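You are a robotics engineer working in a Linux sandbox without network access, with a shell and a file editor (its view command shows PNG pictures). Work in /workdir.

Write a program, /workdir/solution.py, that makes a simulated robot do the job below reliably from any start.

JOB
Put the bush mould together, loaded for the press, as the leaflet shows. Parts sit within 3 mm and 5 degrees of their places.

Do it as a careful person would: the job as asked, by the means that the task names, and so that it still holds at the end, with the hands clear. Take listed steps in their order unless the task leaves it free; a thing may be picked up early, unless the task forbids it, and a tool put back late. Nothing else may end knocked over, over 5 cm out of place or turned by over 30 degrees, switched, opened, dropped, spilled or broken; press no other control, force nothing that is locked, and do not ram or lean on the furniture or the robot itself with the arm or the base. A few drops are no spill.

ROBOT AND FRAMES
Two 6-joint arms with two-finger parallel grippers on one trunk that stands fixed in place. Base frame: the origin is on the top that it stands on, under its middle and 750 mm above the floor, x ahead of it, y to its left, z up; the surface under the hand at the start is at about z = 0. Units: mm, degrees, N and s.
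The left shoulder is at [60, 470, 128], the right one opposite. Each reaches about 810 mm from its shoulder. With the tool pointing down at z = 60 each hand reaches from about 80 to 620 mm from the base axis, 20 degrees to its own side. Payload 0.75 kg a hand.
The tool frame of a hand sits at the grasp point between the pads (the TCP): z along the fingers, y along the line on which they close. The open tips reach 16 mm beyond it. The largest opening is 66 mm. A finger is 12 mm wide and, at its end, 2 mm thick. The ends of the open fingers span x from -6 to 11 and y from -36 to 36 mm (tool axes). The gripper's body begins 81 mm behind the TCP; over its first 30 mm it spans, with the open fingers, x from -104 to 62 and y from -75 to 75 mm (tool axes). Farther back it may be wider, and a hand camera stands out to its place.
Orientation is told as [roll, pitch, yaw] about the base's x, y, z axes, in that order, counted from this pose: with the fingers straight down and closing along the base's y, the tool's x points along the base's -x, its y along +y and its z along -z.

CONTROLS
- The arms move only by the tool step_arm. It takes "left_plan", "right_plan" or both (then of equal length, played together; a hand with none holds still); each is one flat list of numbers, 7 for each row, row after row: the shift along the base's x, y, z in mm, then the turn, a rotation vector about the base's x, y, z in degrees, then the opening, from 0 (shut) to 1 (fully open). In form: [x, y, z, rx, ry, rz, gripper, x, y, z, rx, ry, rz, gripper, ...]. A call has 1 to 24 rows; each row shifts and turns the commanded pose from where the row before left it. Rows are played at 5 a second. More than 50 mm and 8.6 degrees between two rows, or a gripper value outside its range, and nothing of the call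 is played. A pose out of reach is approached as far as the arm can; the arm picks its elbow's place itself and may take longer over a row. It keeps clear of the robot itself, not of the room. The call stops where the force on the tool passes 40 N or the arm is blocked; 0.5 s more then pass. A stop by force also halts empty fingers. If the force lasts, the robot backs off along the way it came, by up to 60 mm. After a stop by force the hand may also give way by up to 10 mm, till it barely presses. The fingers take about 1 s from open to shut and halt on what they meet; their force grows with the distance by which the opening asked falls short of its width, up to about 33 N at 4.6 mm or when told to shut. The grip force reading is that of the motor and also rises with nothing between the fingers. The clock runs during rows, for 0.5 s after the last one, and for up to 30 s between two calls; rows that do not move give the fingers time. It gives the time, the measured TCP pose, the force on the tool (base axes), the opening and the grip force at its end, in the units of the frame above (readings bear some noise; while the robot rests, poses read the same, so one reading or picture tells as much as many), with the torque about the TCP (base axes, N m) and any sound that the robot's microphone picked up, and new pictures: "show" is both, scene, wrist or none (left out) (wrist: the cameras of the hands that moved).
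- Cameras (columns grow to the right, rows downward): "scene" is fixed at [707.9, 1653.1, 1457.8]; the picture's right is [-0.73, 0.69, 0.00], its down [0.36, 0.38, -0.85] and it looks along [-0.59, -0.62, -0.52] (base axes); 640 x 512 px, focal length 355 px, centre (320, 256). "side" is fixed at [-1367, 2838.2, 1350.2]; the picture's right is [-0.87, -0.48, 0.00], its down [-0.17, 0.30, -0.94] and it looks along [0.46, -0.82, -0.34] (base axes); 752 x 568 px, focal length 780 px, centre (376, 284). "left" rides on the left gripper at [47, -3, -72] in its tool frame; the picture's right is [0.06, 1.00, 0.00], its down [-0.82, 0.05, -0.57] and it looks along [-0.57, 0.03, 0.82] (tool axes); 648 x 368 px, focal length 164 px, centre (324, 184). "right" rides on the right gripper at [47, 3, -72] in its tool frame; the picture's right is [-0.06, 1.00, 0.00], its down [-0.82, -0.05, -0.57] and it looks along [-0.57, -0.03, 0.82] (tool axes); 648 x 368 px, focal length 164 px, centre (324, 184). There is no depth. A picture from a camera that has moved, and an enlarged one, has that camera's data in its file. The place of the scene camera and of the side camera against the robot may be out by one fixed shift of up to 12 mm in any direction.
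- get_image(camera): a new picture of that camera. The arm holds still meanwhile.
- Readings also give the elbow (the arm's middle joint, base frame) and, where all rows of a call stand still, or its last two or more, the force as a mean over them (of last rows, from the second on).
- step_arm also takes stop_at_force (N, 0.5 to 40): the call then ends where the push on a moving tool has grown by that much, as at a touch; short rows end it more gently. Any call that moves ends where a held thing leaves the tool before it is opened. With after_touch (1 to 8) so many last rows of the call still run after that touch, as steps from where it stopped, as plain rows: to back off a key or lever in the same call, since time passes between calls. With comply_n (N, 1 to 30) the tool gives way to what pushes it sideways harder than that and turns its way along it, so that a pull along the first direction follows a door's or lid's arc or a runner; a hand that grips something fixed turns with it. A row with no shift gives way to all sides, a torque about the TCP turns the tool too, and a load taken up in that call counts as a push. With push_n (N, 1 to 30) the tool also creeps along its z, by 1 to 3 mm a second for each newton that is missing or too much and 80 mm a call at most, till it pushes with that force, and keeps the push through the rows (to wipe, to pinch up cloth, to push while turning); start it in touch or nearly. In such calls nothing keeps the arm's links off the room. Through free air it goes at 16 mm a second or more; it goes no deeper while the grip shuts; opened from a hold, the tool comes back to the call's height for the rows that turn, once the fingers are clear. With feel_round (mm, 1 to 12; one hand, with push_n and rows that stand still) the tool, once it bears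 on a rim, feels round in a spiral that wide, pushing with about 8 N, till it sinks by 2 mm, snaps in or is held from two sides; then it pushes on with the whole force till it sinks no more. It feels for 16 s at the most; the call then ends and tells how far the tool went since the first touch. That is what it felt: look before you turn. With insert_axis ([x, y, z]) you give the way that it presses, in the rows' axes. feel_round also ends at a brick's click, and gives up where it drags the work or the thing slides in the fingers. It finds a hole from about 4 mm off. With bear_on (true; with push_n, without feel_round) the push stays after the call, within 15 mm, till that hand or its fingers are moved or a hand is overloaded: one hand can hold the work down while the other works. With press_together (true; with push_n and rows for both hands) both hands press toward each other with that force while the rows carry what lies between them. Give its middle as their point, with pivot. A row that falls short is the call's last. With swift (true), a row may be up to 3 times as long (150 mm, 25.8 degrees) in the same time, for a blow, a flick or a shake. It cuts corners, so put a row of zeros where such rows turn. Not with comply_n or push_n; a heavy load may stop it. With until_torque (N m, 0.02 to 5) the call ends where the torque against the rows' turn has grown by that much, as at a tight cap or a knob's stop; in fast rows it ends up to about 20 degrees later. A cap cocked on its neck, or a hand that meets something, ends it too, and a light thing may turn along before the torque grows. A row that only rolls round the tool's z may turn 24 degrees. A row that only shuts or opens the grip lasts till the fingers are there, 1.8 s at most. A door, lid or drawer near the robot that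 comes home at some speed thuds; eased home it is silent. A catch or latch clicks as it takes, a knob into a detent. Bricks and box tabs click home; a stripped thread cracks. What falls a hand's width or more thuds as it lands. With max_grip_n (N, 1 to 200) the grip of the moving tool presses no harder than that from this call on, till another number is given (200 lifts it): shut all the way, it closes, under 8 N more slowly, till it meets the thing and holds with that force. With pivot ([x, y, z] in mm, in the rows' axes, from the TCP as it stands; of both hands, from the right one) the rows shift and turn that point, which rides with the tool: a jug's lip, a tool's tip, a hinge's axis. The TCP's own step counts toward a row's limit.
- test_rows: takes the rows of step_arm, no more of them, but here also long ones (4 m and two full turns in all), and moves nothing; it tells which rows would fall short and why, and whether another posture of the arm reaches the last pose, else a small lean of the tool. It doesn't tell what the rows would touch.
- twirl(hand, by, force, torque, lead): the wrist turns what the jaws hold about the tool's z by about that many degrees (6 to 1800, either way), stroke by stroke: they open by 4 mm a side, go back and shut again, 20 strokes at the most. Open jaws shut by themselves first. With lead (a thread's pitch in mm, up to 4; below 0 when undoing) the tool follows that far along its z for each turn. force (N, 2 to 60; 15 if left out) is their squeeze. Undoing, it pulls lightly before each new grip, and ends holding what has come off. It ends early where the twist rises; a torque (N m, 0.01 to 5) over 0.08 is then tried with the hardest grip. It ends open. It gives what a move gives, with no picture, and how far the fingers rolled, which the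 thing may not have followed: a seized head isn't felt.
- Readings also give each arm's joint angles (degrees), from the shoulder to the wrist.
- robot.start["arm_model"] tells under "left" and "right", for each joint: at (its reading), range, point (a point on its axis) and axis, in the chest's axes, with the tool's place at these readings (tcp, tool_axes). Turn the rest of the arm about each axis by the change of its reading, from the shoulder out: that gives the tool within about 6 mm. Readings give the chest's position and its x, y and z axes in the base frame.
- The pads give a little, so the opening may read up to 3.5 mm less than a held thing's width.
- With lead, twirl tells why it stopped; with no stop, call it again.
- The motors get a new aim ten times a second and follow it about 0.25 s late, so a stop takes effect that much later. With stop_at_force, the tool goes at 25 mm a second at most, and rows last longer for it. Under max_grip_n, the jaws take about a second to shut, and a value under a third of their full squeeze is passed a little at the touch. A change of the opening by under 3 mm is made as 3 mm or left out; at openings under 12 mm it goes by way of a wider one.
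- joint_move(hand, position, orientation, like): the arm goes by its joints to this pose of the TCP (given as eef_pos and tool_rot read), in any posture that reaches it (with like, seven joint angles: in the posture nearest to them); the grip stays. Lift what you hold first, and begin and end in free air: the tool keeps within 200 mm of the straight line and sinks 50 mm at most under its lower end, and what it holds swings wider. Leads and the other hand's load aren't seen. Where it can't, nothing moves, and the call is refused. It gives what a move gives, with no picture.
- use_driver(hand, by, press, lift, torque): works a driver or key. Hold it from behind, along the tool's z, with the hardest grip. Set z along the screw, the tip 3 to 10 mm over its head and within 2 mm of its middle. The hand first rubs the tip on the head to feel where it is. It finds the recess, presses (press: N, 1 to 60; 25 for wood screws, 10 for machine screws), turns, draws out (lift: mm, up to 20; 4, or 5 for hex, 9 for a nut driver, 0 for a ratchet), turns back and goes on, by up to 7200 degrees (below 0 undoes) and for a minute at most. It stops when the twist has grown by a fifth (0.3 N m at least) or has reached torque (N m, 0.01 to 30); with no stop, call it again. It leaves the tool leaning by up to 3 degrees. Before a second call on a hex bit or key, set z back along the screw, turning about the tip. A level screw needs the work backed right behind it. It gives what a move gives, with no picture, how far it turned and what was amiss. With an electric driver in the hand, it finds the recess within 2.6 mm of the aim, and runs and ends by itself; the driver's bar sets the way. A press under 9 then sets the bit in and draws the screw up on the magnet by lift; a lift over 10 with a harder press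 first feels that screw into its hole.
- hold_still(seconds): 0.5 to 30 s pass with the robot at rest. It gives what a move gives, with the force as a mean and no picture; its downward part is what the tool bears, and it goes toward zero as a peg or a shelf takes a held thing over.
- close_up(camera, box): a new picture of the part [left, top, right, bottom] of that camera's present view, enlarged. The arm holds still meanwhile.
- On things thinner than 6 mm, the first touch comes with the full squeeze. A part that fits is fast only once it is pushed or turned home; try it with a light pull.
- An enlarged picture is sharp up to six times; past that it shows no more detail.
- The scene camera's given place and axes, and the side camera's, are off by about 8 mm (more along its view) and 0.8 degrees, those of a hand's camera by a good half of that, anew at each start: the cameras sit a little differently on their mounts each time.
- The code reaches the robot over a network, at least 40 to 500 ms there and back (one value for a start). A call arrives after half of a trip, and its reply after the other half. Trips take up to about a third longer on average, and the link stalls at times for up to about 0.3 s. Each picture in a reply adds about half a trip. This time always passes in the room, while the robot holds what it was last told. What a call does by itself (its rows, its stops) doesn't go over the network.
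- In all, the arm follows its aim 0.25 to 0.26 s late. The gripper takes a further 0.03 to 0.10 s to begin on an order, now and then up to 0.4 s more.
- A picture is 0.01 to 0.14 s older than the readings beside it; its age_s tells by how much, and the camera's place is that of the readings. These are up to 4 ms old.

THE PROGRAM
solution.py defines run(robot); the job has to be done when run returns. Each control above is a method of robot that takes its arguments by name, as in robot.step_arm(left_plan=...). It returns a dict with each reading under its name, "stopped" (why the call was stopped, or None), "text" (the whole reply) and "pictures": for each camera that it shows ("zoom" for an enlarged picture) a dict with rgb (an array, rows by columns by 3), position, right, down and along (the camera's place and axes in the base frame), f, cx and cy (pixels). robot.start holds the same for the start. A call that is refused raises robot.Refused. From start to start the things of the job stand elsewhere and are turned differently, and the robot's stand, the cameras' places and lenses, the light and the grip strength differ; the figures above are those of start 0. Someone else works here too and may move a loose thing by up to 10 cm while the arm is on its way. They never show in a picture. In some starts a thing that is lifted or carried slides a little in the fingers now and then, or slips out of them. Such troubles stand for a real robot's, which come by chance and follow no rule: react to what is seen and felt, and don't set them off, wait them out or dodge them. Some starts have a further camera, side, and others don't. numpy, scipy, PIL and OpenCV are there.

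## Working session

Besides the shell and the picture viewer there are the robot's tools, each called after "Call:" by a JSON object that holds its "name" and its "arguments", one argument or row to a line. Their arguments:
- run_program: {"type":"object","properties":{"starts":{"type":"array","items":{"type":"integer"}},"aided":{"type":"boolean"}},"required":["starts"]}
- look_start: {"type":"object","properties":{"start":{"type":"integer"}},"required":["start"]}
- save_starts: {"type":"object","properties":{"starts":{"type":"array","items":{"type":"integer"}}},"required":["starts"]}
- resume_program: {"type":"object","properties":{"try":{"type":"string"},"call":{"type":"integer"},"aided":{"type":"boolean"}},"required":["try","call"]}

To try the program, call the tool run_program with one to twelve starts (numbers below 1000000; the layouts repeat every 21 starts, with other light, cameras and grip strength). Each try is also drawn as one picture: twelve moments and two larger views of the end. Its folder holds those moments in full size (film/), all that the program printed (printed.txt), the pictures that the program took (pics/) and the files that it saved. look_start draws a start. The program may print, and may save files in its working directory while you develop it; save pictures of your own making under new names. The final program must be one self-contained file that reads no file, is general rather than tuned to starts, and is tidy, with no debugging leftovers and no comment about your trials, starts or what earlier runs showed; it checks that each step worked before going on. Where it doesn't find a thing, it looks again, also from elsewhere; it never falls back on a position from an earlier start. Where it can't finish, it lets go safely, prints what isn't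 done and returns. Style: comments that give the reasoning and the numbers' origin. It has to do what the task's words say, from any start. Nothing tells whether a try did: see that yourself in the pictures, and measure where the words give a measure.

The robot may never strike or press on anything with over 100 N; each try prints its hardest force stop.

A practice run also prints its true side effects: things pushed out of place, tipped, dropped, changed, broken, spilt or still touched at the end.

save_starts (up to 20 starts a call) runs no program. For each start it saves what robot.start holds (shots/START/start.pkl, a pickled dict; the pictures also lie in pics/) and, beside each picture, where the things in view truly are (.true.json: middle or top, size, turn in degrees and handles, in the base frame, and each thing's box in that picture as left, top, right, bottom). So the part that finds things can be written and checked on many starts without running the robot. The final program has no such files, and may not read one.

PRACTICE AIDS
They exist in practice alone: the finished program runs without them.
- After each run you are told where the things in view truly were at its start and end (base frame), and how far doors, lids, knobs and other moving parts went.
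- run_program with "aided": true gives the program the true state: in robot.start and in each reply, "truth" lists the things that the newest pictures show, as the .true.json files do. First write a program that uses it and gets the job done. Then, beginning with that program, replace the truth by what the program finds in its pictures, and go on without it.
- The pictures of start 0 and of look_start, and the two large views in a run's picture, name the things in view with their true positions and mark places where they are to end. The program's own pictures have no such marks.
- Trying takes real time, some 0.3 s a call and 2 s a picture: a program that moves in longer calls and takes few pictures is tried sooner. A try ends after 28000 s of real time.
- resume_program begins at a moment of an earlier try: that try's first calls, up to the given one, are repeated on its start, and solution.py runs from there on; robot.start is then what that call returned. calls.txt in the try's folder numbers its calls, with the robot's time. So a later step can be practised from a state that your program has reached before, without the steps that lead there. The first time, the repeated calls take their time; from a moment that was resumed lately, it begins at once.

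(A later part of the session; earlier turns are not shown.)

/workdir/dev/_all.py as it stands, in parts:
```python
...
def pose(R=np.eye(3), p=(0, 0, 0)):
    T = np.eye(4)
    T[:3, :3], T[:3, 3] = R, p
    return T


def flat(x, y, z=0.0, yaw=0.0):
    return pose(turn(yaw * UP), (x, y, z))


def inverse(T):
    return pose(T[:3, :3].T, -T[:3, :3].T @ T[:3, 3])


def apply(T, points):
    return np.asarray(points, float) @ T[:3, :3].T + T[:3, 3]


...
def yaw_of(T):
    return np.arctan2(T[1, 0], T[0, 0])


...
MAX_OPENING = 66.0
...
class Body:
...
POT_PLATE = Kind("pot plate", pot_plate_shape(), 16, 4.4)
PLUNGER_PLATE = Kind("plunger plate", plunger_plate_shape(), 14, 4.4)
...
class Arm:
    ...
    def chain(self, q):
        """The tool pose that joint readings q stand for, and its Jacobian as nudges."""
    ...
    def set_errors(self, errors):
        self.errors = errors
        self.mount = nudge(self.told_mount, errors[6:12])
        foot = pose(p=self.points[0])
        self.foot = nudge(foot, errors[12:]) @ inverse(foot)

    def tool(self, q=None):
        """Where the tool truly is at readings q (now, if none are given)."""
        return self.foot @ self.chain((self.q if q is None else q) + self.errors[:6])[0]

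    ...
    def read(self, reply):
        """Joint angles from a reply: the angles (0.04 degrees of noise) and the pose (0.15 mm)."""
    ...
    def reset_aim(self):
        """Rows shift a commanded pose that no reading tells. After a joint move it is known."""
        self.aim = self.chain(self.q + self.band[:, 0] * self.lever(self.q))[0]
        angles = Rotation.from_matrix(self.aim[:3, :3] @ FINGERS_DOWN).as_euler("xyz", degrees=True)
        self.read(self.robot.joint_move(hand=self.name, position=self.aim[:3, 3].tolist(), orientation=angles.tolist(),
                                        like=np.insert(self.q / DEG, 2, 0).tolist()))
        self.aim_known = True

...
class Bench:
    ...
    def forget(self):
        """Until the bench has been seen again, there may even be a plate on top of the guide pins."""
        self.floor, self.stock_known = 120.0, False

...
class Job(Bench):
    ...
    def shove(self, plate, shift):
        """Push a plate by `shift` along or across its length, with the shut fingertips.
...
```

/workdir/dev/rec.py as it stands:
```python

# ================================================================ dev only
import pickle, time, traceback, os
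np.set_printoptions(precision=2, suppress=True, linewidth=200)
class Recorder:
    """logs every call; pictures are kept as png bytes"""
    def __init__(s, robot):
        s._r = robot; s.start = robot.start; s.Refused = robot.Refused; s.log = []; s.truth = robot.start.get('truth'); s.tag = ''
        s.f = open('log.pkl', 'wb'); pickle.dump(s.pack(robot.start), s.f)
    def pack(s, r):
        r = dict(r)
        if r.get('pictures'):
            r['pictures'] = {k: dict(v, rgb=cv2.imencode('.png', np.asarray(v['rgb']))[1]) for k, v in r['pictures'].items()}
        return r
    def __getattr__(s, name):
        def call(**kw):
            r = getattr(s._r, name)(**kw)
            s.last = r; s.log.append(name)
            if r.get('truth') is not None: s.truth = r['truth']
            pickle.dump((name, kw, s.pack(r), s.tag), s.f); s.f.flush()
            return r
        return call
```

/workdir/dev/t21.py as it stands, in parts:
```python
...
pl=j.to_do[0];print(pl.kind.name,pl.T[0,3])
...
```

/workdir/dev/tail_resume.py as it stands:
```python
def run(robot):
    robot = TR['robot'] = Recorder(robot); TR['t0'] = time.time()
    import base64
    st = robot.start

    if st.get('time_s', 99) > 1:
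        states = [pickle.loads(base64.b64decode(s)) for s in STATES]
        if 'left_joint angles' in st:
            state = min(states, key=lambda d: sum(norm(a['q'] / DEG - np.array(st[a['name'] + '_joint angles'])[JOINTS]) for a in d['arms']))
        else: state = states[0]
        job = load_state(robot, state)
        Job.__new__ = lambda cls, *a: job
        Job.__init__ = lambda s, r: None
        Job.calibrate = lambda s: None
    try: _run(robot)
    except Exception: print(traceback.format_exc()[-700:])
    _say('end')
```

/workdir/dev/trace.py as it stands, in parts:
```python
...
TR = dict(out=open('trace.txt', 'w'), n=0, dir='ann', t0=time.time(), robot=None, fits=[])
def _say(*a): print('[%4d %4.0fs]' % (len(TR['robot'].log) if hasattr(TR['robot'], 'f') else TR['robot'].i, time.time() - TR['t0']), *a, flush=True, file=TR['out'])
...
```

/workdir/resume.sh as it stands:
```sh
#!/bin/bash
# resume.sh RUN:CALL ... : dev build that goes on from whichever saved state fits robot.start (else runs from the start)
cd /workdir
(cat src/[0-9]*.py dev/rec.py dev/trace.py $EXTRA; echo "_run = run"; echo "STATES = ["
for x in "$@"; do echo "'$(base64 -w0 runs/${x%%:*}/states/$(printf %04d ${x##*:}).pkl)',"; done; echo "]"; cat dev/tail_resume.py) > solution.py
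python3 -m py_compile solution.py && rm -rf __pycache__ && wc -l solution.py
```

```bash
cd /workdir; cat > dev/x_foreign2.py <<'E'
# the state comes from another start of the same layout: calibrate anew, then look again
_ls, _cal = load_state, Job.calibrate
def load_state(robot, d):
    s = _ls(robot, d)
    for a in s.arms:
        a.read(robot.start); a.held = None; a.grip = MAX_OPENING
        p = robot.get_image(camera=a.name)['pictures'][a.name]
        u, _, v = np.linalg.svd(np.array([p[k] for k in ("right", "down", "along")]).T)
        a.told_mount = inverse(a.chain(a.q)[0]) @ pose(u @ v, p['position']); a.set_errors(np.zeros(18))
    s.active = min(s.arms, key=lambda a: abs(a.tool()[1, 3])); s.forget(); s.to_do[0].fetched = False
    for a in s.arms: a.reset_aim()
    _cal(s)
    return s
E
EXTRA=dev/x_foreign2.py ./resume.sh 059_start213:267
```

```text
2165 solution.py
```

Call:
{"name": "resume_program", "arguments": {
  "try": "067_start507",
  "call": 389,
  "aided": true
}}

```text
start 507: the program ran to its end; ended at 1279 s after 371 calls; force stops 0; side effects: none; picture: runs/068_start507/film.png
truly, at the start (base frame, mm): mould base middle [307.0, -39.0, 12.0], turned -80.0 degrees; guide pin middle [415.0, 74.0, 50.0], turned -90.0 degrees; guide pin middle [415.0, -134.0, 50.0], turned -90.0 degrees; core pin middle [278.0, 242.0, 20.0], turned -14.0 degrees; inner tube middle [395.0, 128.0, 12.0], turned 54.0 degrees; outer shell middle [324.0, 161.0, 12.0], turned 5.0 degrees; core pin middle [280.0, 150.0, 20.0], turned -66.0 degrees; inner tube middle [389.0, 200.0, 12.0], turned 102.0 degrees; outer shell middle [141.0, 4.0, 12.0], turned -147.0 degrees; core pin middle [80.0, -8.0, 20.0], turned -7.0 degrees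; inner tube middle [470.0, 18.0, 12.0], turned 174.0 degrees; outer shell middle [193.0, 147.0, 12.0], turned 12.0 degrees; cavity plate middle [130.0, -224.0, 12.0], turned -175.0 degrees; pot plate middle [338.0, -404.0, 10.0], turned 88.0 degrees; rubber charge middle [347.0, 287.0, 6.0], turned 108.0 degrees; rubber charge middle [185.0, 77.0, 6.0], turned 50.0 degrees
truly, at the end (base frame, mm): mould base middle [307.0, -39.0, 12.0], turned -80.0 degrees; guide pin middle [291.0, 45.0, 51.0], turned -108.0 degrees; guide pin middle [323.0, -124.0, 51.0], turned -88.0 degrees; core pin middle [307.0, -40.0, 27.0], turned -2.0 degrees; inner tube middle [298.0, 7.0, 36.0], turned -168.0 degrees; outer shell middle [298.0, 7.0, 36.0], turned -31.0 degrees; core pin middle [315.0, -85.0, 27.0], turned -114.0 degrees; inner tube middle [315.0, -85.0, 36.0], turned 100.0 degrees; outer shell middle [316.0, -86.0, 36.0], turned -132.0 degrees; core pin middle [298.0, 7.0, 27.0], turned -132.0 degrees; inner tube middle [307.0, -40.0, 36.0], turned 169.0 degrees; outer shell middle [307.0, -39.0, 36.0], turned 20.0 degrees; cavity plate middle [307.0, -39.0, 36.0], turned -79.0 degrees; pot plate middle [307.0, -39.0, 58.0], turned 101.0 degrees; rubber charge middle [302.0, -12.0, 58.0], turned 101.0 degrees; rubber charge middle [313.0, -67.0, 58.0], turned 100.0 degrees
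The mould is together and loaded.
```

```bash
cd /workdir; cut -c1-220 runs/068_start507/trace.txt | head -120; ls runs/068_start507 runs/068_start507/states
```

```text
[  46  102s] calibrated [307.3 -40.9] -79.8 [[0.4, 0.1, 0.1, -1.0, -0.6, -2.3, -0.1, 0.2, -0.4, -0.5, -5.9, -4.4, 0.1, -0.2, -0.0, 0.4, -1.4, 0.7], [1.2, 0.3, -0.3, -4.3, 0.6, -0.9, -0.0, -0.4, -0.1, 6.2, -2.8, -5.1, -0.
[  77  166s] stock: missing [] [307.1 -40.9] [('pin block', [415, -31, 10]), ('leaflet', [506, -50, 2]), ('leaflet', [499, 678, 0]), ('cavity plate', [130, -224, 13]), ('pot plate', [338, -406, 10]), ('plunger plate', [4
[  77  174s] PLAN inner tube -47.0 left from [377.  56.] ease 6.3/9.0 lean 2 share 1 RELAY
[  79  199s]   look [-0.2 -0.   1.5] deg [ 0.  -0.1  0. ] mm #0 merits 0.72/139
[  81  201s]     step off 0.94 z 40.0 [ 0.3  0.2 -0. ] deg [-0.8  0.4 -1. ] mm F [-0.8  1.7  2. ] 
[  82  202s]     step off 0.59 z 39.0 [-0.  -0.1 -0. ] deg [ 0.4 -0.5  0.9] mm F [ 1.1 -0.4  2. ] 
[  84  205s]     step off 0.98 z 18.4 [-0.   0.1  0. ] deg [ 0.6  0.8 -1.2] mm F [ 1.6 -2.1  1.3] 
[  85  206s]   picked: opening 23.5 off [ 0.  -0.1  0. ] deg [ 0.8 -0.  -1.5] mm
[  88  224s]   in hand [ 0.1 -0.   0.2] deg [-0.7  0.2  0.2] mm
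[  90  229s]     step off 0.45 z 25.5 [-0.2 -0.1 -0. ] deg [0.4 0.2 0.6] mm F [ 0.6 -1.4  2.5] 
[  91  230s]     step off 1.08 z 20.1 [0.3 0.2 0. ] deg [-0.3  1.  -1.8] mm F [-0.9  5.5 -0.7] 
[  92  232s]     step off 1.07 z 19.1 [-0.1 -0.2  0. ] deg [-0.3 -1.   1.6] mm F [-0.1  2.3  1.6] 
[  95  236s]   stood #1 merits 0.66/137
[  95  236s] PLAN inner tube -47.0 right from [180. -51.] ease 15.3/15.6 lean 45 share 1 
[  98  246s]   look [-0.   0.1  0.4] deg [-0.5  1.3 -0.6] mm #2 merits 0.76/265
[ 100  248s]     step off 0.48 z 42.1 [ 0.1 -0.1  0.3] deg [0.2 0.4 0. ] mm F [-1.1  0.3  3.2] 
[ 101  249s]     step off 1.87 z 38.6 [-0.5 -0.4 -0.1] deg [ 0.3 -1.7 -0.5] mm F [ 0.8 -1.5  1.1] 
[ 102  250s]     step off 1.01 z 37.6 [-0.  -0.2 -0.3] deg [ 0.1 -0.9 -1.5] mm F [ 0.3 -1.9  1.6] 
[ 104  253s]     step off 1.60 z 20.4 [ 0.4  0.1 -0. ] deg [0.2 1.5 2.1] mm F [-1.3  1.2  2.8] 
[ 105  254s]     step off 0.71 z 17.6 [ 0.1  0.2 -0.1] deg [ 0.3 -0.6 -0.7] mm F [ 0.1 -0.8  2.8] 
[ 106  256s]   picked: opening 17.7 off [-0.2 -0.3  0.1] deg [-1.2 -0.  -0.5] mm
[ 110  270s]   in hand [-0.  -0.2 -0. ] deg [-0.1 -0.1 -0.2] mm
[ 110  271s]   aim: base [ 0.1 -0.3  0. ] deg [-0.6 -0.3 -0.7] mm #3 merits 0.71/261 0.80/130 0.73/68 [ 74.  20. 101. -52.  38. -92.]
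[ 112  275s]     step off 0.43 z 75.6 [-0.1 -0.2  0.1] deg [-0.2  0.4  0.3] mm F [-0.4  0.7  3. ] 
[ 113  277s]     step off 0.31 z 71.1 [-0.2 -0.1 -0.2] deg [-0.1  0.4 -1.2] mm F [ 0.  -0.7  1.8] 
[ 114  278s]     step off 0.43 z 68.2 [-0.1 -0.1 -0.2] deg [-0.2  0.5  0.9] mm F [0.7 1.2 2.2] (0,)
[ 115  281s]     step off 0.86 z 67.0 [-0.1 -0.1 -0.1] deg [0.1 0.9 1.3] mm F [0.2 0.4 3.5] (np.int64(0),)
[ 116  283s]     step off 0.40 z 65.3 [-0.1 -0.1 -0.1] deg [-0.4  0.1  0.8] mm F [-0.1  0.2  2.8] (np.int64(0),)
[ 116  283s]   enter: True
[ 117  285s]     slide z 55.5 [-0.2  0.1 -0.1] deg [-0.4  0.4  0.2] mm F [-0.9  0.7  2.6] (0,)
[ 118  288s]     slide z 46.3 [-0.1  0.1 -0. ] deg [-0.3  0.2  0.5] mm F [-0.4  0.3  2.9] (0,)
[ 118  288s]   lower: True [-0.1  0.1 -0. ] deg [-0.5  0.3  0.5] mm F [-0.4  0.3  2.9]
[ 124  300s]   SITS inner tube [-0.1  0.1  0. ] deg [-0.4 -0.4 -0.1] mm home 0.75 raised 0.75
[ 124  300s]        #4 merits 0.71/585 0.68/159 0.75/254
[ 124  301s] PLAN cavity plate 0.0 right from [ 130. -224.] ease 21.0/21.1 lean 0 share 1 
[ 126  303s]   look [-0.  -0.8  0.1] deg [ 0.4 -0.5 -1.1] mm #5 merits 0.78/349
[ 128  306s]     step off 1.70 z 45.5 [-0.1  0.3  0.2] deg [-1.5 -0.6 -1. ] mm F [0.7 1.4 1.7] 
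[ 129  307s]     step off 0.03 z 44.0 [ 0.1 -0.2 -0.1] deg [-0.  -0.   0.6] mm F [0.6 0.6 1.8] 
[ 131  308s]     step off 0.96 z 20.7 [ 0.  -0.   0.1] deg [0.9 0.2 0.3] mm F [-1.3  1.2  3.3] 
[ 132  310s]   picked: opening 55.8 off [0.2 0.1 0.1] deg [ 1.  0. -0.] mm
[ 135  320s]   in hand [0.2 0.1 0.1] deg [ 0.3 -0.  -0.7] mm
[ 135  320s]   aim: base [ 0.1 -0.1  0.2] deg [-0.   0.1 -0.4] mm #6 merits 0.81/339 0.71/1023 [ 72.  13.  83.   5.  83. -26.]
[ 138  328s]     step off 0.78 z 119.6 [-0.2  0.1 -0.2] deg [-0.4 -0.  -0.2] mm F [-1.  -1.3 -3.3] 
[ 139  329s]     step off 0.72 z 115.0 [ 0.1 -0.   0.4] deg [-0.   0.3 -1.8] mm F [ 0.7  2.3 -2.9] 
[ 140  331s]     step off 0.21 z 112.6 [ 0.1 -0.  -0. ] deg [ 0.2 -0.1  0.8] mm F [-0.5  0.1 -3. ] (0,)
[ 141  334s]     step off 0.68 z 111.8 [ 0.2 -0.1 -0. ] deg [0.3 0.5 1.8] mm F [ 0.5  1.3 -2.4] (np.int64(0),)
[ 142  337s]     step off 0.45 z 105.5 [-0.5  0.4 -0. ] deg [ 0.  -0.3 -3.8] mm F [-2.1 -2.2 -4.2] (np.int64(4),)
[ 142  337s]   enter: True
[ 143  337s]   in hand [ 0.2  0.1 -0. ] deg [-0.  -0.   0.2] mm
[ 144  340s]     slide z 95.6 [-0.   0.2 -0.2] deg [ 0.2 -0.1  0.1] mm F [-0.6 -0.2 -4.2] (0,)
[ 145  341s]   in hand [ 0.1 -0.   0. ] deg [ 0. -0.  0.] mm
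[ 146  345s]     slide z 89.2 [ 0.1  0.  -0.2] deg [0.6 0.8 3.6] mm F [ 0.5  0.2 -2.2] (0,)
[ 147  346s]   in hand [-0.1 -0.   0. ] deg [ 0. -0.  0.] mm
[ 148  349s]     slide z 82.2 [ 0.1  0.1 -0.1] deg [0.5 0.8 3. ] mm F [-0.4  0.  -2.4] (0,)
[ 149  350s]   in hand [-0.  -0.1 -0. ] deg [-0.  0. -0.] mm
[ 150  353s]     slide z 75.0 [0.1 0.1 0. ] deg [0.3 0.7 2.8] mm F [ 0.   0.1 -2.8] (0,)
[ 151  353s]   in hand [-0.  -0.1 -0. ] deg [-0. -0. -0.] mm
[ 152  356s]     slide z 65.2 [-0.   0.1 -0.1] deg [ 0.2 -0.1  0.2] mm F [ 0.7  2.2 -3.5] (0,)
[ 153  357s]   in hand [0. 0. 0.] deg [-0. -0.  0.] mm
[ 154  360s]     slide z 58.0 [ 0.1 -0.  -0.1] deg [ 0.  -0.1  2.8] mm F [-1.2  1.5 -1.8] (0,)
[ 155  360s]   in hand [ 0.1 -0.  -0. ] deg [ 0.  -0.1 -0. ] mm
[ 156  363s]     slide z 50.9 [ 0.2 -0.1 -0.1] deg [0.3 0.2 2.9] mm F [-0.3  0.2 -2. ] (0,)
[ 157  364s]   in hand [0.1 0.  0. ] deg [-0.  -0.   0.1] mm
[ 158  368s]     slide z 46.5 [ 0.1 -0.  -0.1] deg [0.4 0.4 2.7] mm F [ 0.9  0.1 -2.9] (0,)
[ 159  369s]   in hand [ 0.1  0.  -0. ] deg [-0. -0. -0.] mm
[ 160  372s]     slide z 46.2 [ 0.1 -0.   0. ] deg [0.3 0.3 2.4] mm F [ 0.3 -0.3 -1.9] (0,)
[ 161  373s]   in hand [0. 0. 0.] deg [-0. -0.  0.] mm
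[ 162  377s]     slide z 44.3 [-0.1  0.  -0.1] deg [ 0.1 -0.1  0.5] mm F [1.  1.2 5.6] (4,)
[ 162  377s]   lower: True [-0.1  0.  -0.1] deg [ 0.1 -0.2  0.5] mm F [1.  1.2 5.6]
[ 162  377s]   thread: True #16 merits 0.79/341 0.80/341 0.80/341 0.81/341 0.81/341 0.83/341 0.75/341 0.81/341 0.80/341 0.80/341
[ 167  392s]   SITS cavity plate [-0.5 -0.   0.3] deg [ 0.4 -0.  -0.7] mm home 0.80 raised 0.81
[ 167  392s]        #17 merits 0.66/742 0.61/178 0.80/431
[ 168  394s]   SITS cavity plate [-0.6 -0.   0.3] deg [ 0.3  0.  -0.7] mm home 0.80 raised 0.80
[ 168  394s]        #18 merits 0.69/599 0.62/178 0.80/431
[ 168  396s] PLAN outer shell 47.0 right from [142.   2.] ease 21.1/21.0 lean 0 share 1 
[ 170  402s]   look [ 0.1 -0.2 -0.5] deg [-0.1  0.6 -1.9] mm #19 merits 0.66/333
[ 172  405s]     step off 0.60 z 44.1 [0.  0.  0.1] deg [ 0.1 -0.6 -1.5] mm F [1.2 2.2 2.2] 
[ 173  406s]     step off 0.66 z 42.6 [-0.1  0.   0.1] deg [-0.5 -0.5  0. ] mm F [ 0.  -1.8  0.5] 
[ 175  408s]     step off 0.68 z 30.9 [ 0.2 -0.  -0.1] deg [-0.2  0.6  1.4] mm F [-0.5 -0.3  2.6] 
[ 176  409s]     step off 0.65 z 29.9 [ 0.1 -0.  -0.1] deg [-0.1  0.6  0.5] mm F [-0.2  1.3  1.7] 
[ 177  411s]   picked: opening 35.0 off [-0.   0.1 -0.1] deg [0.3 0.  0.1] mm
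[ 179  420s]   in hand [ 0.1 -0.2  0. ] deg [-0.2 -0.1  0.3] mm
[ 179  420s]   aim: base [-0.1 -0.   0.2] deg [ 0.1  0.1 -0.8] mm #20 merits 0.58/331 0.71/273 0.64/95 [ 55.  23.  83.   4.  73. -43.]
[ 181  425s]     step off 0.12 z 83.4 [0.2 0.1 0.1] deg [0.1 0.  0.3] mm F [-0.1  0.9  2. ] 
[ 182  427s]     step off 1.08 z 78.5 [-0.  -0.1 -0.4] deg [-0.9 -0.7 -1.5] mm F [-0.4 -0.6  2. ] 
[ 183  431s]     step off 1.03 z 77.7 [-0.2 -0.2  0.3] deg [-0.9 -0.5 -2.3] mm F [ 0.4 -0.7  2.5] 
[ 184  435s]     step off 0.50 z 77.5 [-0.1 -0.3 -0.2] deg [-0.3 -0.4 -2.6] mm F [-0.7 -2.1  0.3] 
[ 185  437s]     step off 0.53 z 76.2 [-0.  -0.4 -0.2] deg [0.1 0.4 1.2] mm F [-0.5 -1.8  1.8] (0,)
[ 186  443s]     step off 0.81 z 75.3 [-0.  -0.4 -0.2] deg [0.2 0.7 1.6] mm F [-0.7 -0.1  2.6] (np.int64(0),)
[ 187  448s]     step off 0.09 z 69.4 [-0.3 -0.1  0.2] deg [-0.1  0.2 -3.4] mm F [-0.2 -0.5  1.8] (np.int64(4),)
[ 187  448s]   enter: True
[ 188  452s]     slide z 65.6 [-0.1 -0.   0. ] deg [0.6 0.9 1.2] mm F [-0.7 -0.6  1.6] (0,)
[ 188  452s]   lower: True [-0.1 -0.   0. ] deg [0.6 1.  1.2] mm F [-0.7 -0.6  1.6]
[ 193  462s]   SITS outer shell [-0. -0.  0.] deg [ 0.1 -0.   0.1] mm home 0.59 raised 0.54
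[ 193  462s]        #21 merits 0.60/942 0.70/331 0.59/225
[ 193  463s] PLAN outer shell 0.0 left from [194. 146.] ease 19.7/18.1 lean 0 share 1 
[ 196  470s]   look [-0.   0.  -0.1] deg [ 0.1 -0.6 -0.2] mm #22 merits 0.69/333
[ 198  473s]     step off 0.32 z 47.1 [ 0.2 -0.  -0. ] deg [-0.3  0.1  0.2] mm F [ 0.3 -0.7  2.1] 
[ 199  474s]     step off 0.59 z 43.5 [ 0.2 -0.  -0. ] deg [-0.6 -0.1 -0.3] mm F [ 1.6 -1.8  1.7] 
[ 201  476s]     step off 0.68 z 31.6 [ 0.  -0.1 -0.1] deg [ 0.6 -0.   0.9] mm F [ 0.5 -0.1  2. ] 
[ 202  479s]   picked: opening 35.0 off [ 0.1  0.2 -0. ] deg [ 0.2 -0.   0.4] mm
[ 205  493s]   in hand [-0.  -0.3  0. ] deg [-0.4  0.1  0.2] mm
[ 205  493s]   aim: base [ 0.3 -0.1  0.3] deg [ 0.6 -0.2 -0.6] mm #23 merits 0.48/319 0.58/620 0.74/118 [63. 51. 36.  1. 94.  2.]
[ 207  498s]     step off 0.06 z 82.6 [ 0.1 -0.5 -0.1] deg [-0.2 -0.  -0.8] mm F [  6.9 -15.1   1. ] 
[ 208  500s]     step off 0.41 z 81.0 [ 0.1 -0.6 -0.1] deg [-0.3  0.4  0.6] mm F [  6.7 -14.6   0.2] 
[ 209  502s]     step off 0.69 z 78.5 [-0.1 -0.5 -0.1] deg [-0.7 -0.5  3.1] mm F [ 3.7 -9.1 -0.3] (0,)
[ 210  507s]     step off 0.10 z 74.9 [ 0.1 -0.7 -0.2] deg [-0.3  0.  -0.5] mm F [ 4.6 -9.1  0.2] (np.int64(4),)
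[ 211  514s]     step off 0.49 z 73.1 [ 0.1 -0.6 -0.1] deg [-0.7  0.3  0.7] mm F [  5.6 -10.    1.6] (np.int64(4),)
[ 211  514s]   enter: True
[ 212  522s]     slide z 65.5 [0.1 0.1 0.1] deg [-0.   0.3  1. ] mm F [-1.7  3.8  1. ] (0,)
[ 212  522s]   lower: True [0.1 0.1 0.1] deg [-0.4  0.4  1. ] mm F [-1.7  3.8  1. ]
[ 217  537s]   SITS outer shell [-0.   0.2 -0. ] deg [-0.2  0.2 -0.1] mm home 0.49 raised 0.51
[ 217  537s]        #24 merits 0.65/908 0.77/297 0.49/171
[ 217  538s] PLAN outer shell -47.0 left from [325. 159.] ease 21.2/21.2 lean 0 share 1 
[ 219  543s]   look [-0.1  0.   0.2] deg [ 0.8 -0.7  0. ] mm #25 merits 0.71/333
[ 221  546s]     step off 0.37 z 46.6 [ 0.1 -0.   0. ] deg [ 0.  -0.4  0. ] mm F [ 0.8 -0.3  2.3] 
[ 222  547s]     step off 0.14 z 43.3 [ 0.1 -0.   0. ] deg [ 0.1 -0.1 -0.3] mm F [ 1.3 -0.7  3.3] 
[ 224  550s]     step off 0.95 z 31.4 [-0.1 -0.2 -0.1] deg [0.5 0.8 0.9] mm F [ 0.3 -1.9  2. ] 
[ 225  551s]     step off 0.82 z 30.4 [-0.1 -0.2 -0.1] deg [ 0.5  0.6 -0. ] mm F [ 0.6 -0.3  2.8] 
[ 226  552s]     step off 1.15 z 29.5 [-0.6  0.3 -0.1] deg [-0.7 -0.7 -1. ] mm F [ 1.  -0.6  2.2] 
runs/068_start507:
ann
calls.txt
film
film.png
log.pkl
pics
printed.txt
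solution.py
states
trace.txt

runs/068_start507/states:
0046.pkl
0124.pkl
0168.pkl
0193.pkl
0217.pkl
0241.pkl
0288.pkl
0311.pkl
0339.pkl
```

View /workdir/runs/068_start507/film.png

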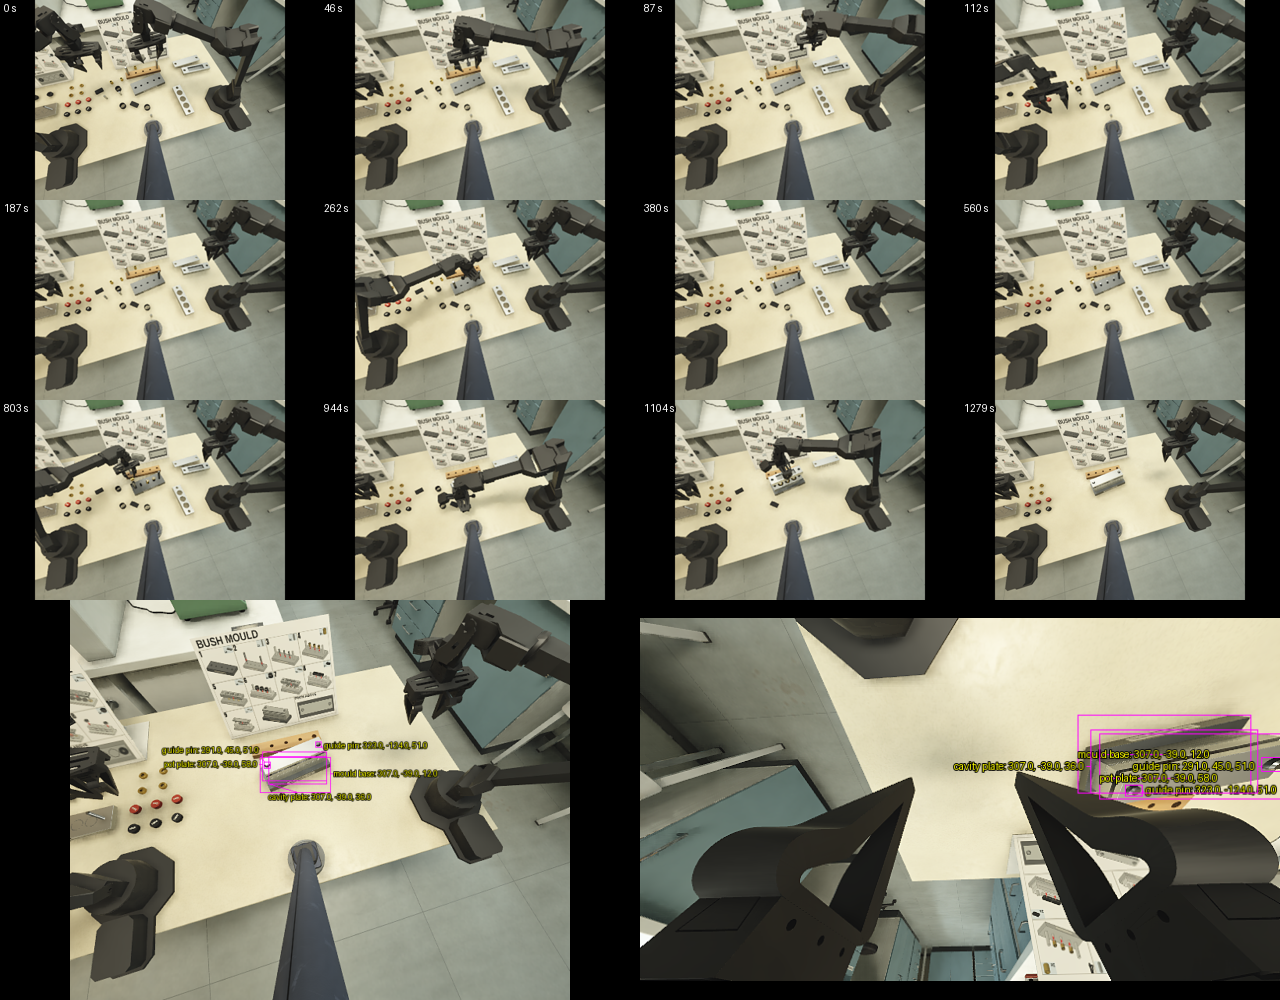

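```bash
cd /workdir; head -3 runs/068_start507/calls.txt; tail -2 runs/068_start507/calls.txt; grep -n "SITS\|CHARGES\|SHOVED\|dragged" runs/068_start507/trace.txt | tail -14 | cut -c1-200; for r in 059_start21{1,2,3,4,5,6,7,8,9} 059_start22{0,1,2}; do [ -d runs/$r ] && echo $r $(ls runs/$r/states | tail -4); done; ls runs | tail -60 | tr '\n' ' '
```

```text
1 0.8 s joint_move
2 3.6 s step_arm
3 4.4 s joint_move
759 1277.4 s step_arm
760 1279.0 s step_arm
33:[ 124  300s]   SITS inner tube [-0.1  0.1  0. ] deg [-0.4 -0.4 -0.1] mm home 0.75 raised 0.75
71:[ 167  392s]   SITS cavity plate [-0.5 -0.   0.3] deg [ 0.4 -0.  -0.7] mm home 0.80 raised 0.81
73:[ 168  394s]   SITS cavity plate [-0.6 -0.   0.3] deg [ 0.3  0.  -0.7] mm home 0.80 raised 0.80
94:[ 193  462s]   SITS outer shell [-0. -0.  0.] deg [ 0.1 -0.   0.1] mm home 0.59 raised 0.54
112:[ 217  537s]   SITS outer shell [-0.   0.2 -0. ] deg [-0.2  0.2 -0.1] mm home 0.49 raised 0.51
131:[ 241  615s]   SITS outer shell [-0.2  0.1  0. ] deg [-0.1  0.1 -0.2] mm home 0.50 raised 0.53
171:[ 287  766s]   SITS pot plate [-0.8 -0.   0.4] deg [-0.4  0.2 -0.8] mm home 0.79 raised 0.79
173:[ 288  768s]   SITS pot plate [-0.8 -0.   0.4] deg [-0.4  0.2 -0.8] mm home 0.80 raised 0.80
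186:[ 307  810s]   SITS rubber charge [ 0.1  0.  -0.3] deg [-0.2  0.9  0.2] mm home 0.70 raised 0.73
188:[ 311  818s]   CHARGES [([0.0, 0.8], -0.4)] true [([28.6, 0.9], -0.3)]
201:[ 333  870s]   SITS rubber charge [ 0.1 -0.   0.4] deg [ 0.4  0.  -0.2] mm home 0.80 raised 0.82
203:[ 339  884s]   CHARGES [([0.0, 0.9], -0.4), ([0.4, 0.1], 0.4)] true [([-27.5, -0.1], 0.7), ([28.6, 0.9], -0.3)]
225:[ 367  973s]   SITS plunger plate [-0.7 -0.   0.5] deg [ 0.4 -0.6 -0.3] mm home 0.87 raised 0.88
227:[ 368  975s]   SITS pot plate [-1.9  0.3  0.5] deg [-0.2  0.1 -1. ] mm home 0.60 raised 0.68
059_start213 0416.pkl 0447.pkl 0471.pkl 0500.pkl
059_start219 0468.pkl 0508.pkl 0532.pkl 0558.pkl
052_start224 053_start224 054_start34 055_start34 056_start52 057_start40 058_start36 059_start125 059_start213 059_start219 059_start223 059_start224 059_start300 060_start400 060_start401 060_start402 060_start403 060_start404 060_start405 060_start406 060_start407 060_start408 060_start409 060_start410 060_start411 061_start412 061_start413 061_start414 061_start415 061_start416 061_start417 061_start418 061_start419 061_start420 061_start421 061_start422 061_start423 062_start401 062_start422 063_start422 064_start422 065_start400 065_start411 065_start417 066_start400 066_start411 066_start417 067_start500 067_start501 067_start502 067_start503 067_start504 067_start505 067_start506 067_start507 067_start508 067_start509 067_start510 067_start511 068_start507 
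```

```bash
cd /workdir; cat > dev/x_lean.py <<'E'
# injected: the pot plate is shoved off its place, verify brings it back
TARGETS = [(0, 2.5), (1, 2.5), (1, -2.5), (0, -2.5)]
def _truth(s):
    r = TR['robot'].get_image(camera='scene'); t = r['truth']; t = t['things'] if isinstance(t, dict) else t
    t = t + [x for x in (lambda t: t['things'] if isinstance(t, dict) else t)(TR['robot'].get_image(camera=s.active.name if s.active else 'left')['truth']) if x['name'] not in [y['name'] for y in t]]
    b = [x for x in t if x['name'] == 'mould base']
    if not b: return _say('TRUE no base')
    B = flat(*b[0]['centre'][:2], 0, yaw_of(s.base))
    _say('TRUE', ' '.join('%s(%.1f %.1f)%s' % (x['name'][:3], *apply(inverse(B), x['centre'])[:2], x['tilt'] or '') for x in t if ('plate' in x['name'] or x['name'] in ('guide pin', 'rubber charge')) and abs(apply(inverse(B), x['centre'])[1]) < 20))
_verify2, _shove2 = Job.verify, Job.shove
def _sh(s, pl, d):
    n = len(TR['robot'].log); _shove2(s, pl, d)
    _say('SHOVE took', len(TR['robot'].log) - n, 'calls'); _truth(s)
Job.shove = _sh
def _v(s, pl, *a):
    _verify2(s, pl, *a)
    if a or pl.kind is not PLUNGER_PLATE: return
    _truth(s)
    pot = next(p for p in s.places if p.kind is POT_PLATE)
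    for ax, x in TARGETS:
        _say('INJECT', ax, x); s.shove(Body(pot.kind, s.base @ pot.body.T), x * s.base[:3, ax])
        _verify2(s, pl); _truth(s)
Job.verify = _v
E
for r in 059_start213 059_start219 059_start223 059_start224 059_start125 059_start300; do echo $r $(ls runs/$r/states | tail -2) $(tail -1 runs/$r/calls.txt); done
EXTRA=dev/x_lean.py ./resume.sh 059_start213:500 059_start219:558
```

```text
059_start213 0471.pkl 0500.pkl 531 1026.5 s step_arm
059_start219 0532.pkl 0558.pkl 590 1094.5 s step_arm
059_start223 0480.pkl 0505.pkl 536 1119.3 s step_arm
059_start224 0496.pkl 0523.pkl 555 1037.5 s step_arm
059_start125 0569.pkl 0604.pkl 637 1070.8 s step_arm
059_start300 0490.pkl 0514.pkl 547 994.3 s step_arm
2176 solution.py
```

Call:
{"name": "resume_program", "arguments": {
  "try": "059_start213",
  "call": 500,
  "aided": true
}}

```text
start 213: the program ran to its end; ended at 1260 s after 187 calls; force stops 0; side effects: none; picture: runs/069_start213/film.png
truly, at the start (base frame, mm): mould base middle [307.0, -39.0, 12.0], turned -80.0 degrees; guide pin middle [415.0, 74.0, 50.0], turned -90.0 degrees; guide pin middle [415.0, -134.0, 50.0], turned -90.0 degrees; core pin middle [278.0, 242.0, 20.0], turned -14.0 degrees; inner tube middle [395.0, 128.0, 12.0], turned 54.0 degrees; outer shell middle [324.0, 161.0, 12.0], turned 5.0 degrees; core pin middle [280.0, 150.0, 20.0], turned -66.0 degrees; inner tube middle [389.0, 200.0, 12.0], turned 102.0 degrees; outer shell middle [141.0, 4.0, 12.0], turned -147.0 degrees; core pin middle [80.0, -8.0, 20.0], turned -7.0 degrees; inner tube middle [470.0, 18.0, 12.0], turned 174.0 degrees; outer shell middle [193.0, 147.0, 12.0], turned 12.0 degrees; cavity plate middle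 [130.0, -224.0, 12.0], turned -175.0 degrees; pot plate middle [338.0, -404.0, 10.0], turned 88.0 degrees; rubber charge middle [347.0, 287.0, 6.0], turned 108.0 degrees; rubber charge middle [185.0, 77.0, 6.0], turned 50.0 degrees
truly, at the end (base frame, mm): mould base middle [307.0, -39.0, 12.0], turned -80.0 degrees; guide pin middle [292.0, 45.0, 51.0], turned -111.0 degrees; guide pin middle [322.0, -124.0, 51.0], turned -76.0 degrees; outer shell middle [307.0, -40.0, 36.0], turned -104.0 degrees; outer shell middle [316.0, -86.0, 36.0], turned -129.0 degrees; outer shell middle [298.0, 7.0, 36.0], turned 9.0 degrees; cavity plate middle [307.0, -39.0, 36.0], turned -80.0 degrees; pot plate middle [307.0, -39.0, 58.0], turned 100.0 degrees; rubber charge middle [302.0, -10.0, 58.0], turned 100.0 degrees; rubber charge middle [313.0, -67.0, 58.0], turned 100.0 degrees; plunger plate middle [307.0, -39.0, 75.0], turned 100.0 degrees; set button middle [235.0, 357.0, 6.0], turned -40.0 degrees; set button middle [235.0, 421.0, 6.0], turned -65.0 degrees; set button middle [301.0, 357.0, 6.0], turned -80.0 degrees; set button middle [301.0, 421.0, 6.0], turned -105.0 degrees; set button middle [235.0, 485.0, 6.0], turned -90.0 degrees
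The mould is together and loaded.
```

```bash
cd /workdir; grep -v "step off\|slide z\|in hand" runs/069_start213/trace.txt | cut -c1-200
```

```text
[   0    0s] PLAN plunger plate 0.0 right from [ 418. -364.] ease 21.0/21.1 lean 0 share 1 
[   2    6s]   look [ 0.3 -0.1 -0.1] deg [ 0.3  1.9 -0.6] mm #0 merits 0.78/163
[   8   15s]   picked: opening 55.6 off [-0.1 -0.1  0.1] deg [ 0.1 -0.  -1.1] mm
[  11   28s]   aim: base [-0.   0.1  0.3] deg [-0.3 -0.1 -0.4] mm #1 merits 0.81/155 0.74/466 [ 73.  13.  86.   4.  80. -26.]
[  17   54s]   enter: True
[  21   86s]   lower: True [ 0.2 -0.2  0.1] deg [-1.5  1.3  0.7] mm F [ 5.4  8.  -0.8]
[  21   86s]   thread: True #3 merits 0.83/155 0.79/155
[  26  111s]   SITS plunger plate [-0.6  0.1  0.5] deg [-0.4 -0.7 -0.5] mm home 0.86 raised 0.88
[  26  111s]        #4 merits 0.63/531 0.67/178 0.86/244
[  27  114s]   SITS pot plate [-4.9 -2.1 -0.9] deg [-1.6 -0.2  3. ] mm home 0.64 raised 0.71
[  27  114s]        #5 merits 0.65/624 0.68/178 0.71/148
[  34  137s]   SHOVED pot plate left [1.6 0.  0. ]
[  34  137s] SHOVE took 7 calls
[  36  139s] TRUE gui(-85.5 -0.9)1 gui(86.3 -0.2) cav(1.0 -0.2) pot(0.0 0.0) rub(-29.6 -0.8) rub(28.4 -0.0) plu(-0.2 -1.0)
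[  38  148s]     travel off [-1.   0.5 -0.1] deg [ -1.9   3.3 -12. ] mm
[  39  150s]   SITS plunger plate [-0.6  0.1  0.5] deg [-0.4 -0.6 -0.5] mm home 0.87 raised 0.88
[  39  150s]        #6 merits 0.62/483 0.64/178 0.87/223
[  40  152s]   SITS pot plate [-5.2 -1.5 -0.5] deg [-1.  -0.1  2.7] mm home 0.63 raised 0.73
[  40  152s]        #7 merits 0.64/556 0.65/178 0.73/148
[  42  156s] TRUE gui(-85.5 -0.9)1 gui(86.3 -0.2) cav(1.0 -0.2) pot(0.0 0.0) rub(-29.6 -0.8) rub(28.4 -0.0) plu(-0.2 -1.0)
[  42  156s] INJECT 0 2.5
[  56  288s]   SHOVED pot plate left [2.5 0.  0. ]
[  56  288s] SHOVE took 14 calls
[  58  290s] TRUE gui(-84.5 -1.1)2 gui(87.3 -0.4)2 cav(1.0 -0.2) pot(2.0 -0.4) rub(-27.6 -1.1) rub(30.6 0.6) plu(2.0 -0.4)
[  61  300s]   SITS plunger plate [-0.6  0.1  0.3] deg [ 1.8 -0.5 -0.5] mm home 0.86 raised 0.87
[  61  300s]        #8 merits 0.55/528 0.67/177 0.86/242
[  62  303s]   SITS pot plate [-5.1 -1.8 -0.8] deg [ 0.  -0.1  2.9] mm home 0.63 raised 0.70
[  62  303s]        #9 merits 0.62/631 0.68/177 0.70/147
[  64  307s] TRUE gui(-84.5 -1.1)2 gui(87.3 -0.4)2 cav(1.0 -0.2) pot(2.0 -0.4) rub(-27.6 -1.1) rub(30.6 0.6) plu(2.0 -0.4)
[  64  307s] INJECT 1 2.5
[  82  501s]   SHOVED pot plate right [0.  2.5 0. ]
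[  82  501s] SHOVE took 18 calls
[  84  503s] TRUE gui(-85.2 1.1)2 gui(87.5 0.6)2 cav(1.0 -0.2) pot(1.2 0.8) rub(-28.3 1.0) rub(29.8 1.8) plu(2.1 0.6)
[  87  512s]   SITS plunger plate [-0.7  0.1 -0.1] deg [ 1.3  1.1 -0.5] mm home 0.87 raised 0.88
[  87  512s]        #10 merits 0.53/522 0.68/178 0.87/236
[  88  515s]   SITS pot plate [-1.8 -0.5 -0.6] deg [ 2.8  4.5 14. ] mm home 0.59 raised 0.70
[  88  515s]        #11 merits 0.67/615 0.68/178 0.70/129
[  88  515s]   SHOVED pot plate right [-0.  -4.5  0. ]
[  88  515s] SHOVE took 0 calls
[  90  518s] TRUE gui(-85.2 1.1)2 gui(87.5 0.6)2 cav(1.0 -0.2) pot(1.2 0.8) rub(-28.3 1.0) rub(29.8 1.8) plu(2.1 0.6)
[  92  521s]   SITS plunger plate [-0.6  0.1 -0.1] deg [ 1.3  1.1 -0.5] mm home 0.86 raised 0.87
[  92  521s]        #12 merits 0.54/535 0.68/178 0.86/241
[  93  523s]   SITS pot plate [-1.9 -0.5 -0.6] deg [ 2.6  4.2 14.3] mm home 0.61 raised 0.71
[  93  523s]        #13 merits 0.69/622 0.69/178 0.71/130
[  93  523s]   SHOVED pot plate right [ 0.  -4.2  0. ]
[  93  523s] SHOVE took 0 calls
[  95  526s] TRUE gui(-85.2 1.1)2 gui(87.5 0.6)2 cav(1.0 -0.2) pot(1.2 0.8) rub(-28.3 1.0) rub(29.8 1.8) plu(2.1 0.6)
[  97  528s]   SITS plunger plate [-0.6  0.1 -0.1] deg [ 1.3  1.1 -0.5] mm home 0.87 raised 0.88
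[  97  529s]        #14 merits 0.53/521 0.68/178 0.87/236
[  98  531s]   SITS pot plate [-0.4  0.  -0.1] deg [ 0.9  1.1 -0. ] mm home 0.61 raised 0.61
[  98  531s]        #15 merits 0.68/594 0.68/178 0.61/150
[  98  531s]   SHOVED pot plate right [ 0.  -1.1  0. ]
[  98  531s] SHOVE took 0 calls
[ 100  534s] TRUE gui(-85.2 1.1)2 gui(87.5 0.6)2 cav(1.0 -0.2) pot(1.2 0.8) rub(-28.3 1.0) rub(29.8 1.8) plu(2.1 0.6)
[ 102  537s]   SITS plunger plate [-0.7  0.1 -0.1] deg [ 1.3  1.1 -0.5] mm home 0.87 raised 0.88
[ 102  537s]        #16 merits 0.55/519 0.68/178 0.87/234
[ 103  540s]   SITS pot plate [-0.5  0.1 -0. ] deg [ 0.9  1.1 -0.1] mm home 0.59 raised 0.59
[ 103  540s]        #17 merits 0.68/600 0.68/178 0.59/150
[ 103  540s]   SHOVED pot plate right [ 0.  -1.1  0. ]
[ 103  540s] SHOVE took 0 calls
[ 105  542s] TRUE gui(-85.2 1.1)2 gui(87.5 0.6)2 cav(1.0 -0.2) pot(1.2 0.8) rub(-28.3 1.0) rub(29.8 1.8) plu(2.1 0.6)
[ 107  545s]   SITS plunger plate [-0.6  0.1 -0.1] deg [ 1.3  1.  -0.5] mm home 0.87 raised 0.88
[ 107  545s]        #18 merits 0.53/521 0.68/178 0.87/237
[ 108  548s]   SITS pot plate [-0.4  0.1 -0. ] deg [ 0.9  1.1 -0.1] mm home 0.60 raised 0.60
[ 108  548s]        #19 merits 0.69/604 0.69/178 0.60/150
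[ 108  548s]   SHOVED pot plate right [ 0.  -1.1  0. ]
[ 108  548s] SHOVE took 0 calls
[ 110  550s] TRUE gui(-85.2 1.1)2 gui(87.5 0.6)2 cav(1.0 -0.2) pot(1.2 0.8) rub(-28.3 1.0) rub(29.8 1.8) plu(2.1 0.6)
[ 112  554s]   SITS plunger plate [-0.6  0.1 -0.1] deg [ 1.3  1.1 -0.5] mm home 0.85 raised 0.87
[ 112  554s]        #20 merits 0.54/542 0.70/178 0.85/245
[ 114  556s] TRUE gui(-85.2 1.1)2 gui(87.5 0.6)2 cav(1.0 -0.2) pot(1.2 0.8) rub(-28.3 1.0) rub(29.8 1.8) plu(2.1 0.6)
[ 114  556s] INJECT 1 -2.5
[ 114  556s]   SHOVED pot plate right [-0.  -2.5  0. ]
[ 114  556s] SHOVE took 0 calls
[ 116  558s] TRUE gui(-85.2 1.1)2 gui(87.5 0.6)2 cav(1.0 -0.2) pot(1.2 0.8) rub(-28.3 1.0) rub(29.8 1.8) plu(2.1 0.6)
[ 118  561s]   SITS plunger plate [-0.6  0.1 -0.1] deg [ 1.3  1.1 -0.5] mm home 0.87 raised 0.88
[ 118  562s]        #21 merits 0.53/523 0.68/178 0.87/237
[ 119  564s]   SITS pot plate [-0.4  0.1 -0.1] deg [ 0.8  1.1 -0.1] mm home 0.58 raised 0.62
[ 119  564s]        #22 merits 0.68/605 0.68/178 0.58/150
[ 119  564s]   SHOVED pot plate right [-0.  -1.1  0. ]
[ 119  564s] SHOVE took 0 calls
[ 121  567s] TRUE gui(-85.2 1.1)2 gui(87.5 0.6)2 cav(1.0 -0.2) pot(1.2 0.8) rub(-28.3 1.0) rub(29.8 1.8) plu(2.1 0.6)
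[ 123  570s]   SITS plunger plate [-0.6  0.1 -0.1] deg [ 1.3  1.1 -0.5] mm home 0.85 raised 0.87
[ 123  570s]        #23 merits 0.54/542 0.69/178 0.85/244
[ 124  573s]   SITS pot plate [-0.5 -0.  -0.1] deg [ 0.8  1.1 -0. ] mm home 0.58 raised 0.59
[ 124  573s]        #24 merits 0.68/636 0.69/178 0.59/150
[ 124  573s]   SHOVED pot plate right [-0.  -1.1  0. ]
[ 124  573s] SHOVE took 0 calls
[ 126  575s] TRUE gui(-85.2 1.1)2 gui(87.5 0.6)2 cav(1.0 -0.2) pot(1.2 0.8) rub(-28.3 1.0) rub(29.8 1.8) plu(2.1 0.6)
[ 128  578s]   SITS plunger plate [-0.6  0.1 -0.1] deg [ 1.4  1.1 -0.5] mm home 0.86 raised 0.88
[ 128  578s]        #25 merits 0.54/543 0.69/178 0.86/245
[ 129  580s]   SITS pot plate [-2.2 -0.6 -0.7] deg [ 2.4  4.1 14.3] mm home 0.59 raised 0.67
[ 129  580s]        #26 merits 0.69/618 0.70/178 0.67/114
[ 129  580s]   SHOVED pot plate right [ 0.  -4.1  0. ]
[ 129  580s] SHOVE took 0 calls
[ 131  582s] TRUE gui(-85.2 1.1)2 gui(87.5 0.6)2 cav(1.0 -0.2) pot(1.2 0.8) rub(-28.3 1.0) rub(29.8 1.8) plu(2.1 0.6)
[ 133  585s]   SITS plunger plate [-0.6  0.1 -0.1] deg [ 1.3  1.1 -0.5] mm home 0.87 raised 0.88
[ 133  586s]        #27 merits 0.53/515 0.68/178 0.87/236
[ 134  588s]   SITS pot plate [-0.4 -0.  -0.1] deg [ 0.8  1.1 -0.1] mm home 0.61 raised 0.62
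[ 134  588s]        #28 merits 0.68/600 0.68/178 0.62/150
[ 134  588s]   SHOVED pot plate right [ 0.  -1.1  0. ]
[ 134  588s] SHOVE took 0 calls
[ 136  590s] TRUE gui(-85.2 1.1)2 gui(87.5 0.6)2 cav(1.0 -0.2) pot(1.2 0.8) rub(-28.3 1.0) rub(29.8 1.8) plu(2.1 0.6)
[ 138  593s]   SITS plunger plate [-0.6  0.1 -0.1] deg [ 1.3  1.1 -0.6] mm home 0.87 raised 0.88
[ 138  593s]        #29 merits 0.53/534 0.68/178 0.87/242
[ 139  595s]   SITS pot plate [-0.5 -0.  -0.1] deg [ 0.8  1.1 -0.1] mm home 0.58 raised 0.62
[ 139  595s]        #30 merits 0.67/637 0.70/178 0.59/150
[ 139  595s]   SHOVED pot plate right [ 0.  -1.1  0. ]
[ 139  595s] SHOVE took 0 calls
[ 141  598s] TRUE gui(-85.2 1.1)2 gui(87.5 0.6)2 cav(1.0 -0.2) pot(1.2 0.8) rub(-28.3 1.0) rub(29.8 1.8) plu(2.1 0.6)
[ 143  600s]   SITS plunger plate [-0.6  0.1 -0.1] deg [ 1.3  1.1 -0.5] mm home 0.87 raised 0.88
[ 143  600s]        #31 merits 0.54/534 0.69/178 0.87/241
[ 145  602s] TRUE gui(-85.2 1.1)2 gui(87.5 0.6)2 cav(1.0 -0.2) pot(1.2 0.8) rub(-28.3 1.0) rub(29.8 1.8) plu(2.1 0.6)
[ 145  602s] INJECT 0 -2.5
[ 162  794s]   SHOVED pot plate right [-2.5 -0.   0. ]
[ 162  794s] SHOVE took 17 calls
[ 164  795s] TRUE gui(-86.3 0.2)1 gui(85.5 0.9)1 cav(0.0 0.0) pot(-1.0 0.2) rub(-30.4 0.4) rub(27.6 1.1) plu(-1.0 0.2)
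[ 167  803s]   SITS plunger plate [-0.6  0.1  0.2] deg [-1.2  0.5 -0.5] mm home 0.86 raised 0.87
[ 167  803s]        #32 merits 0.61/516 0.68/178 0.87/239
[ 168  805s]   SITS pot plate [-0.5  0.  -0.3] deg [-1.6  0.5 -0. ] mm home 0.60 raised 0.62
[ 168  805s]        #33 merits 0.70/611 0.69/178 0.61/150
[ 176  841s]   SHOVED pot plate left [1.6 0.  0. ]
[ 176  841s] SHOVE took 8 calls
[ 178  843s] TRUE gui(-85.3 0.1) gui(86.3 -0.2) cav(0.0 0.0) pot(0.0 0.0) rub(-29.4 0.2) rub(28.6 1.0) plu(0.0 0.0)
[ 181  852s]   SITS plunger plate [-0.6  0.1  0.2] deg [-0.3  0.4 -0.5] mm home 0.87 raised 0.88
[ 181  852s]        #34 merits 0.62/511 0.66/178 0.87/235
[ 182  855s]   SITS pot plate [-2.   1.3  0.6] deg [ 0.6  0.3 -1. ] mm home 0.57 raised 0.63
[ 182  855s]        #35 merits 0.72/599 0.67/178 0.63/136
[ 184  857s] TRUE gui(-85.3 0.1) gui(86.3 -0.2) cav(0.0 0.0) pot(0.0 0.0) rub(-29.4 0.2) rub(28.6 1.0) plu(0.0 0.0)
The mould is together and loaded.
[ 187  864s] end
```

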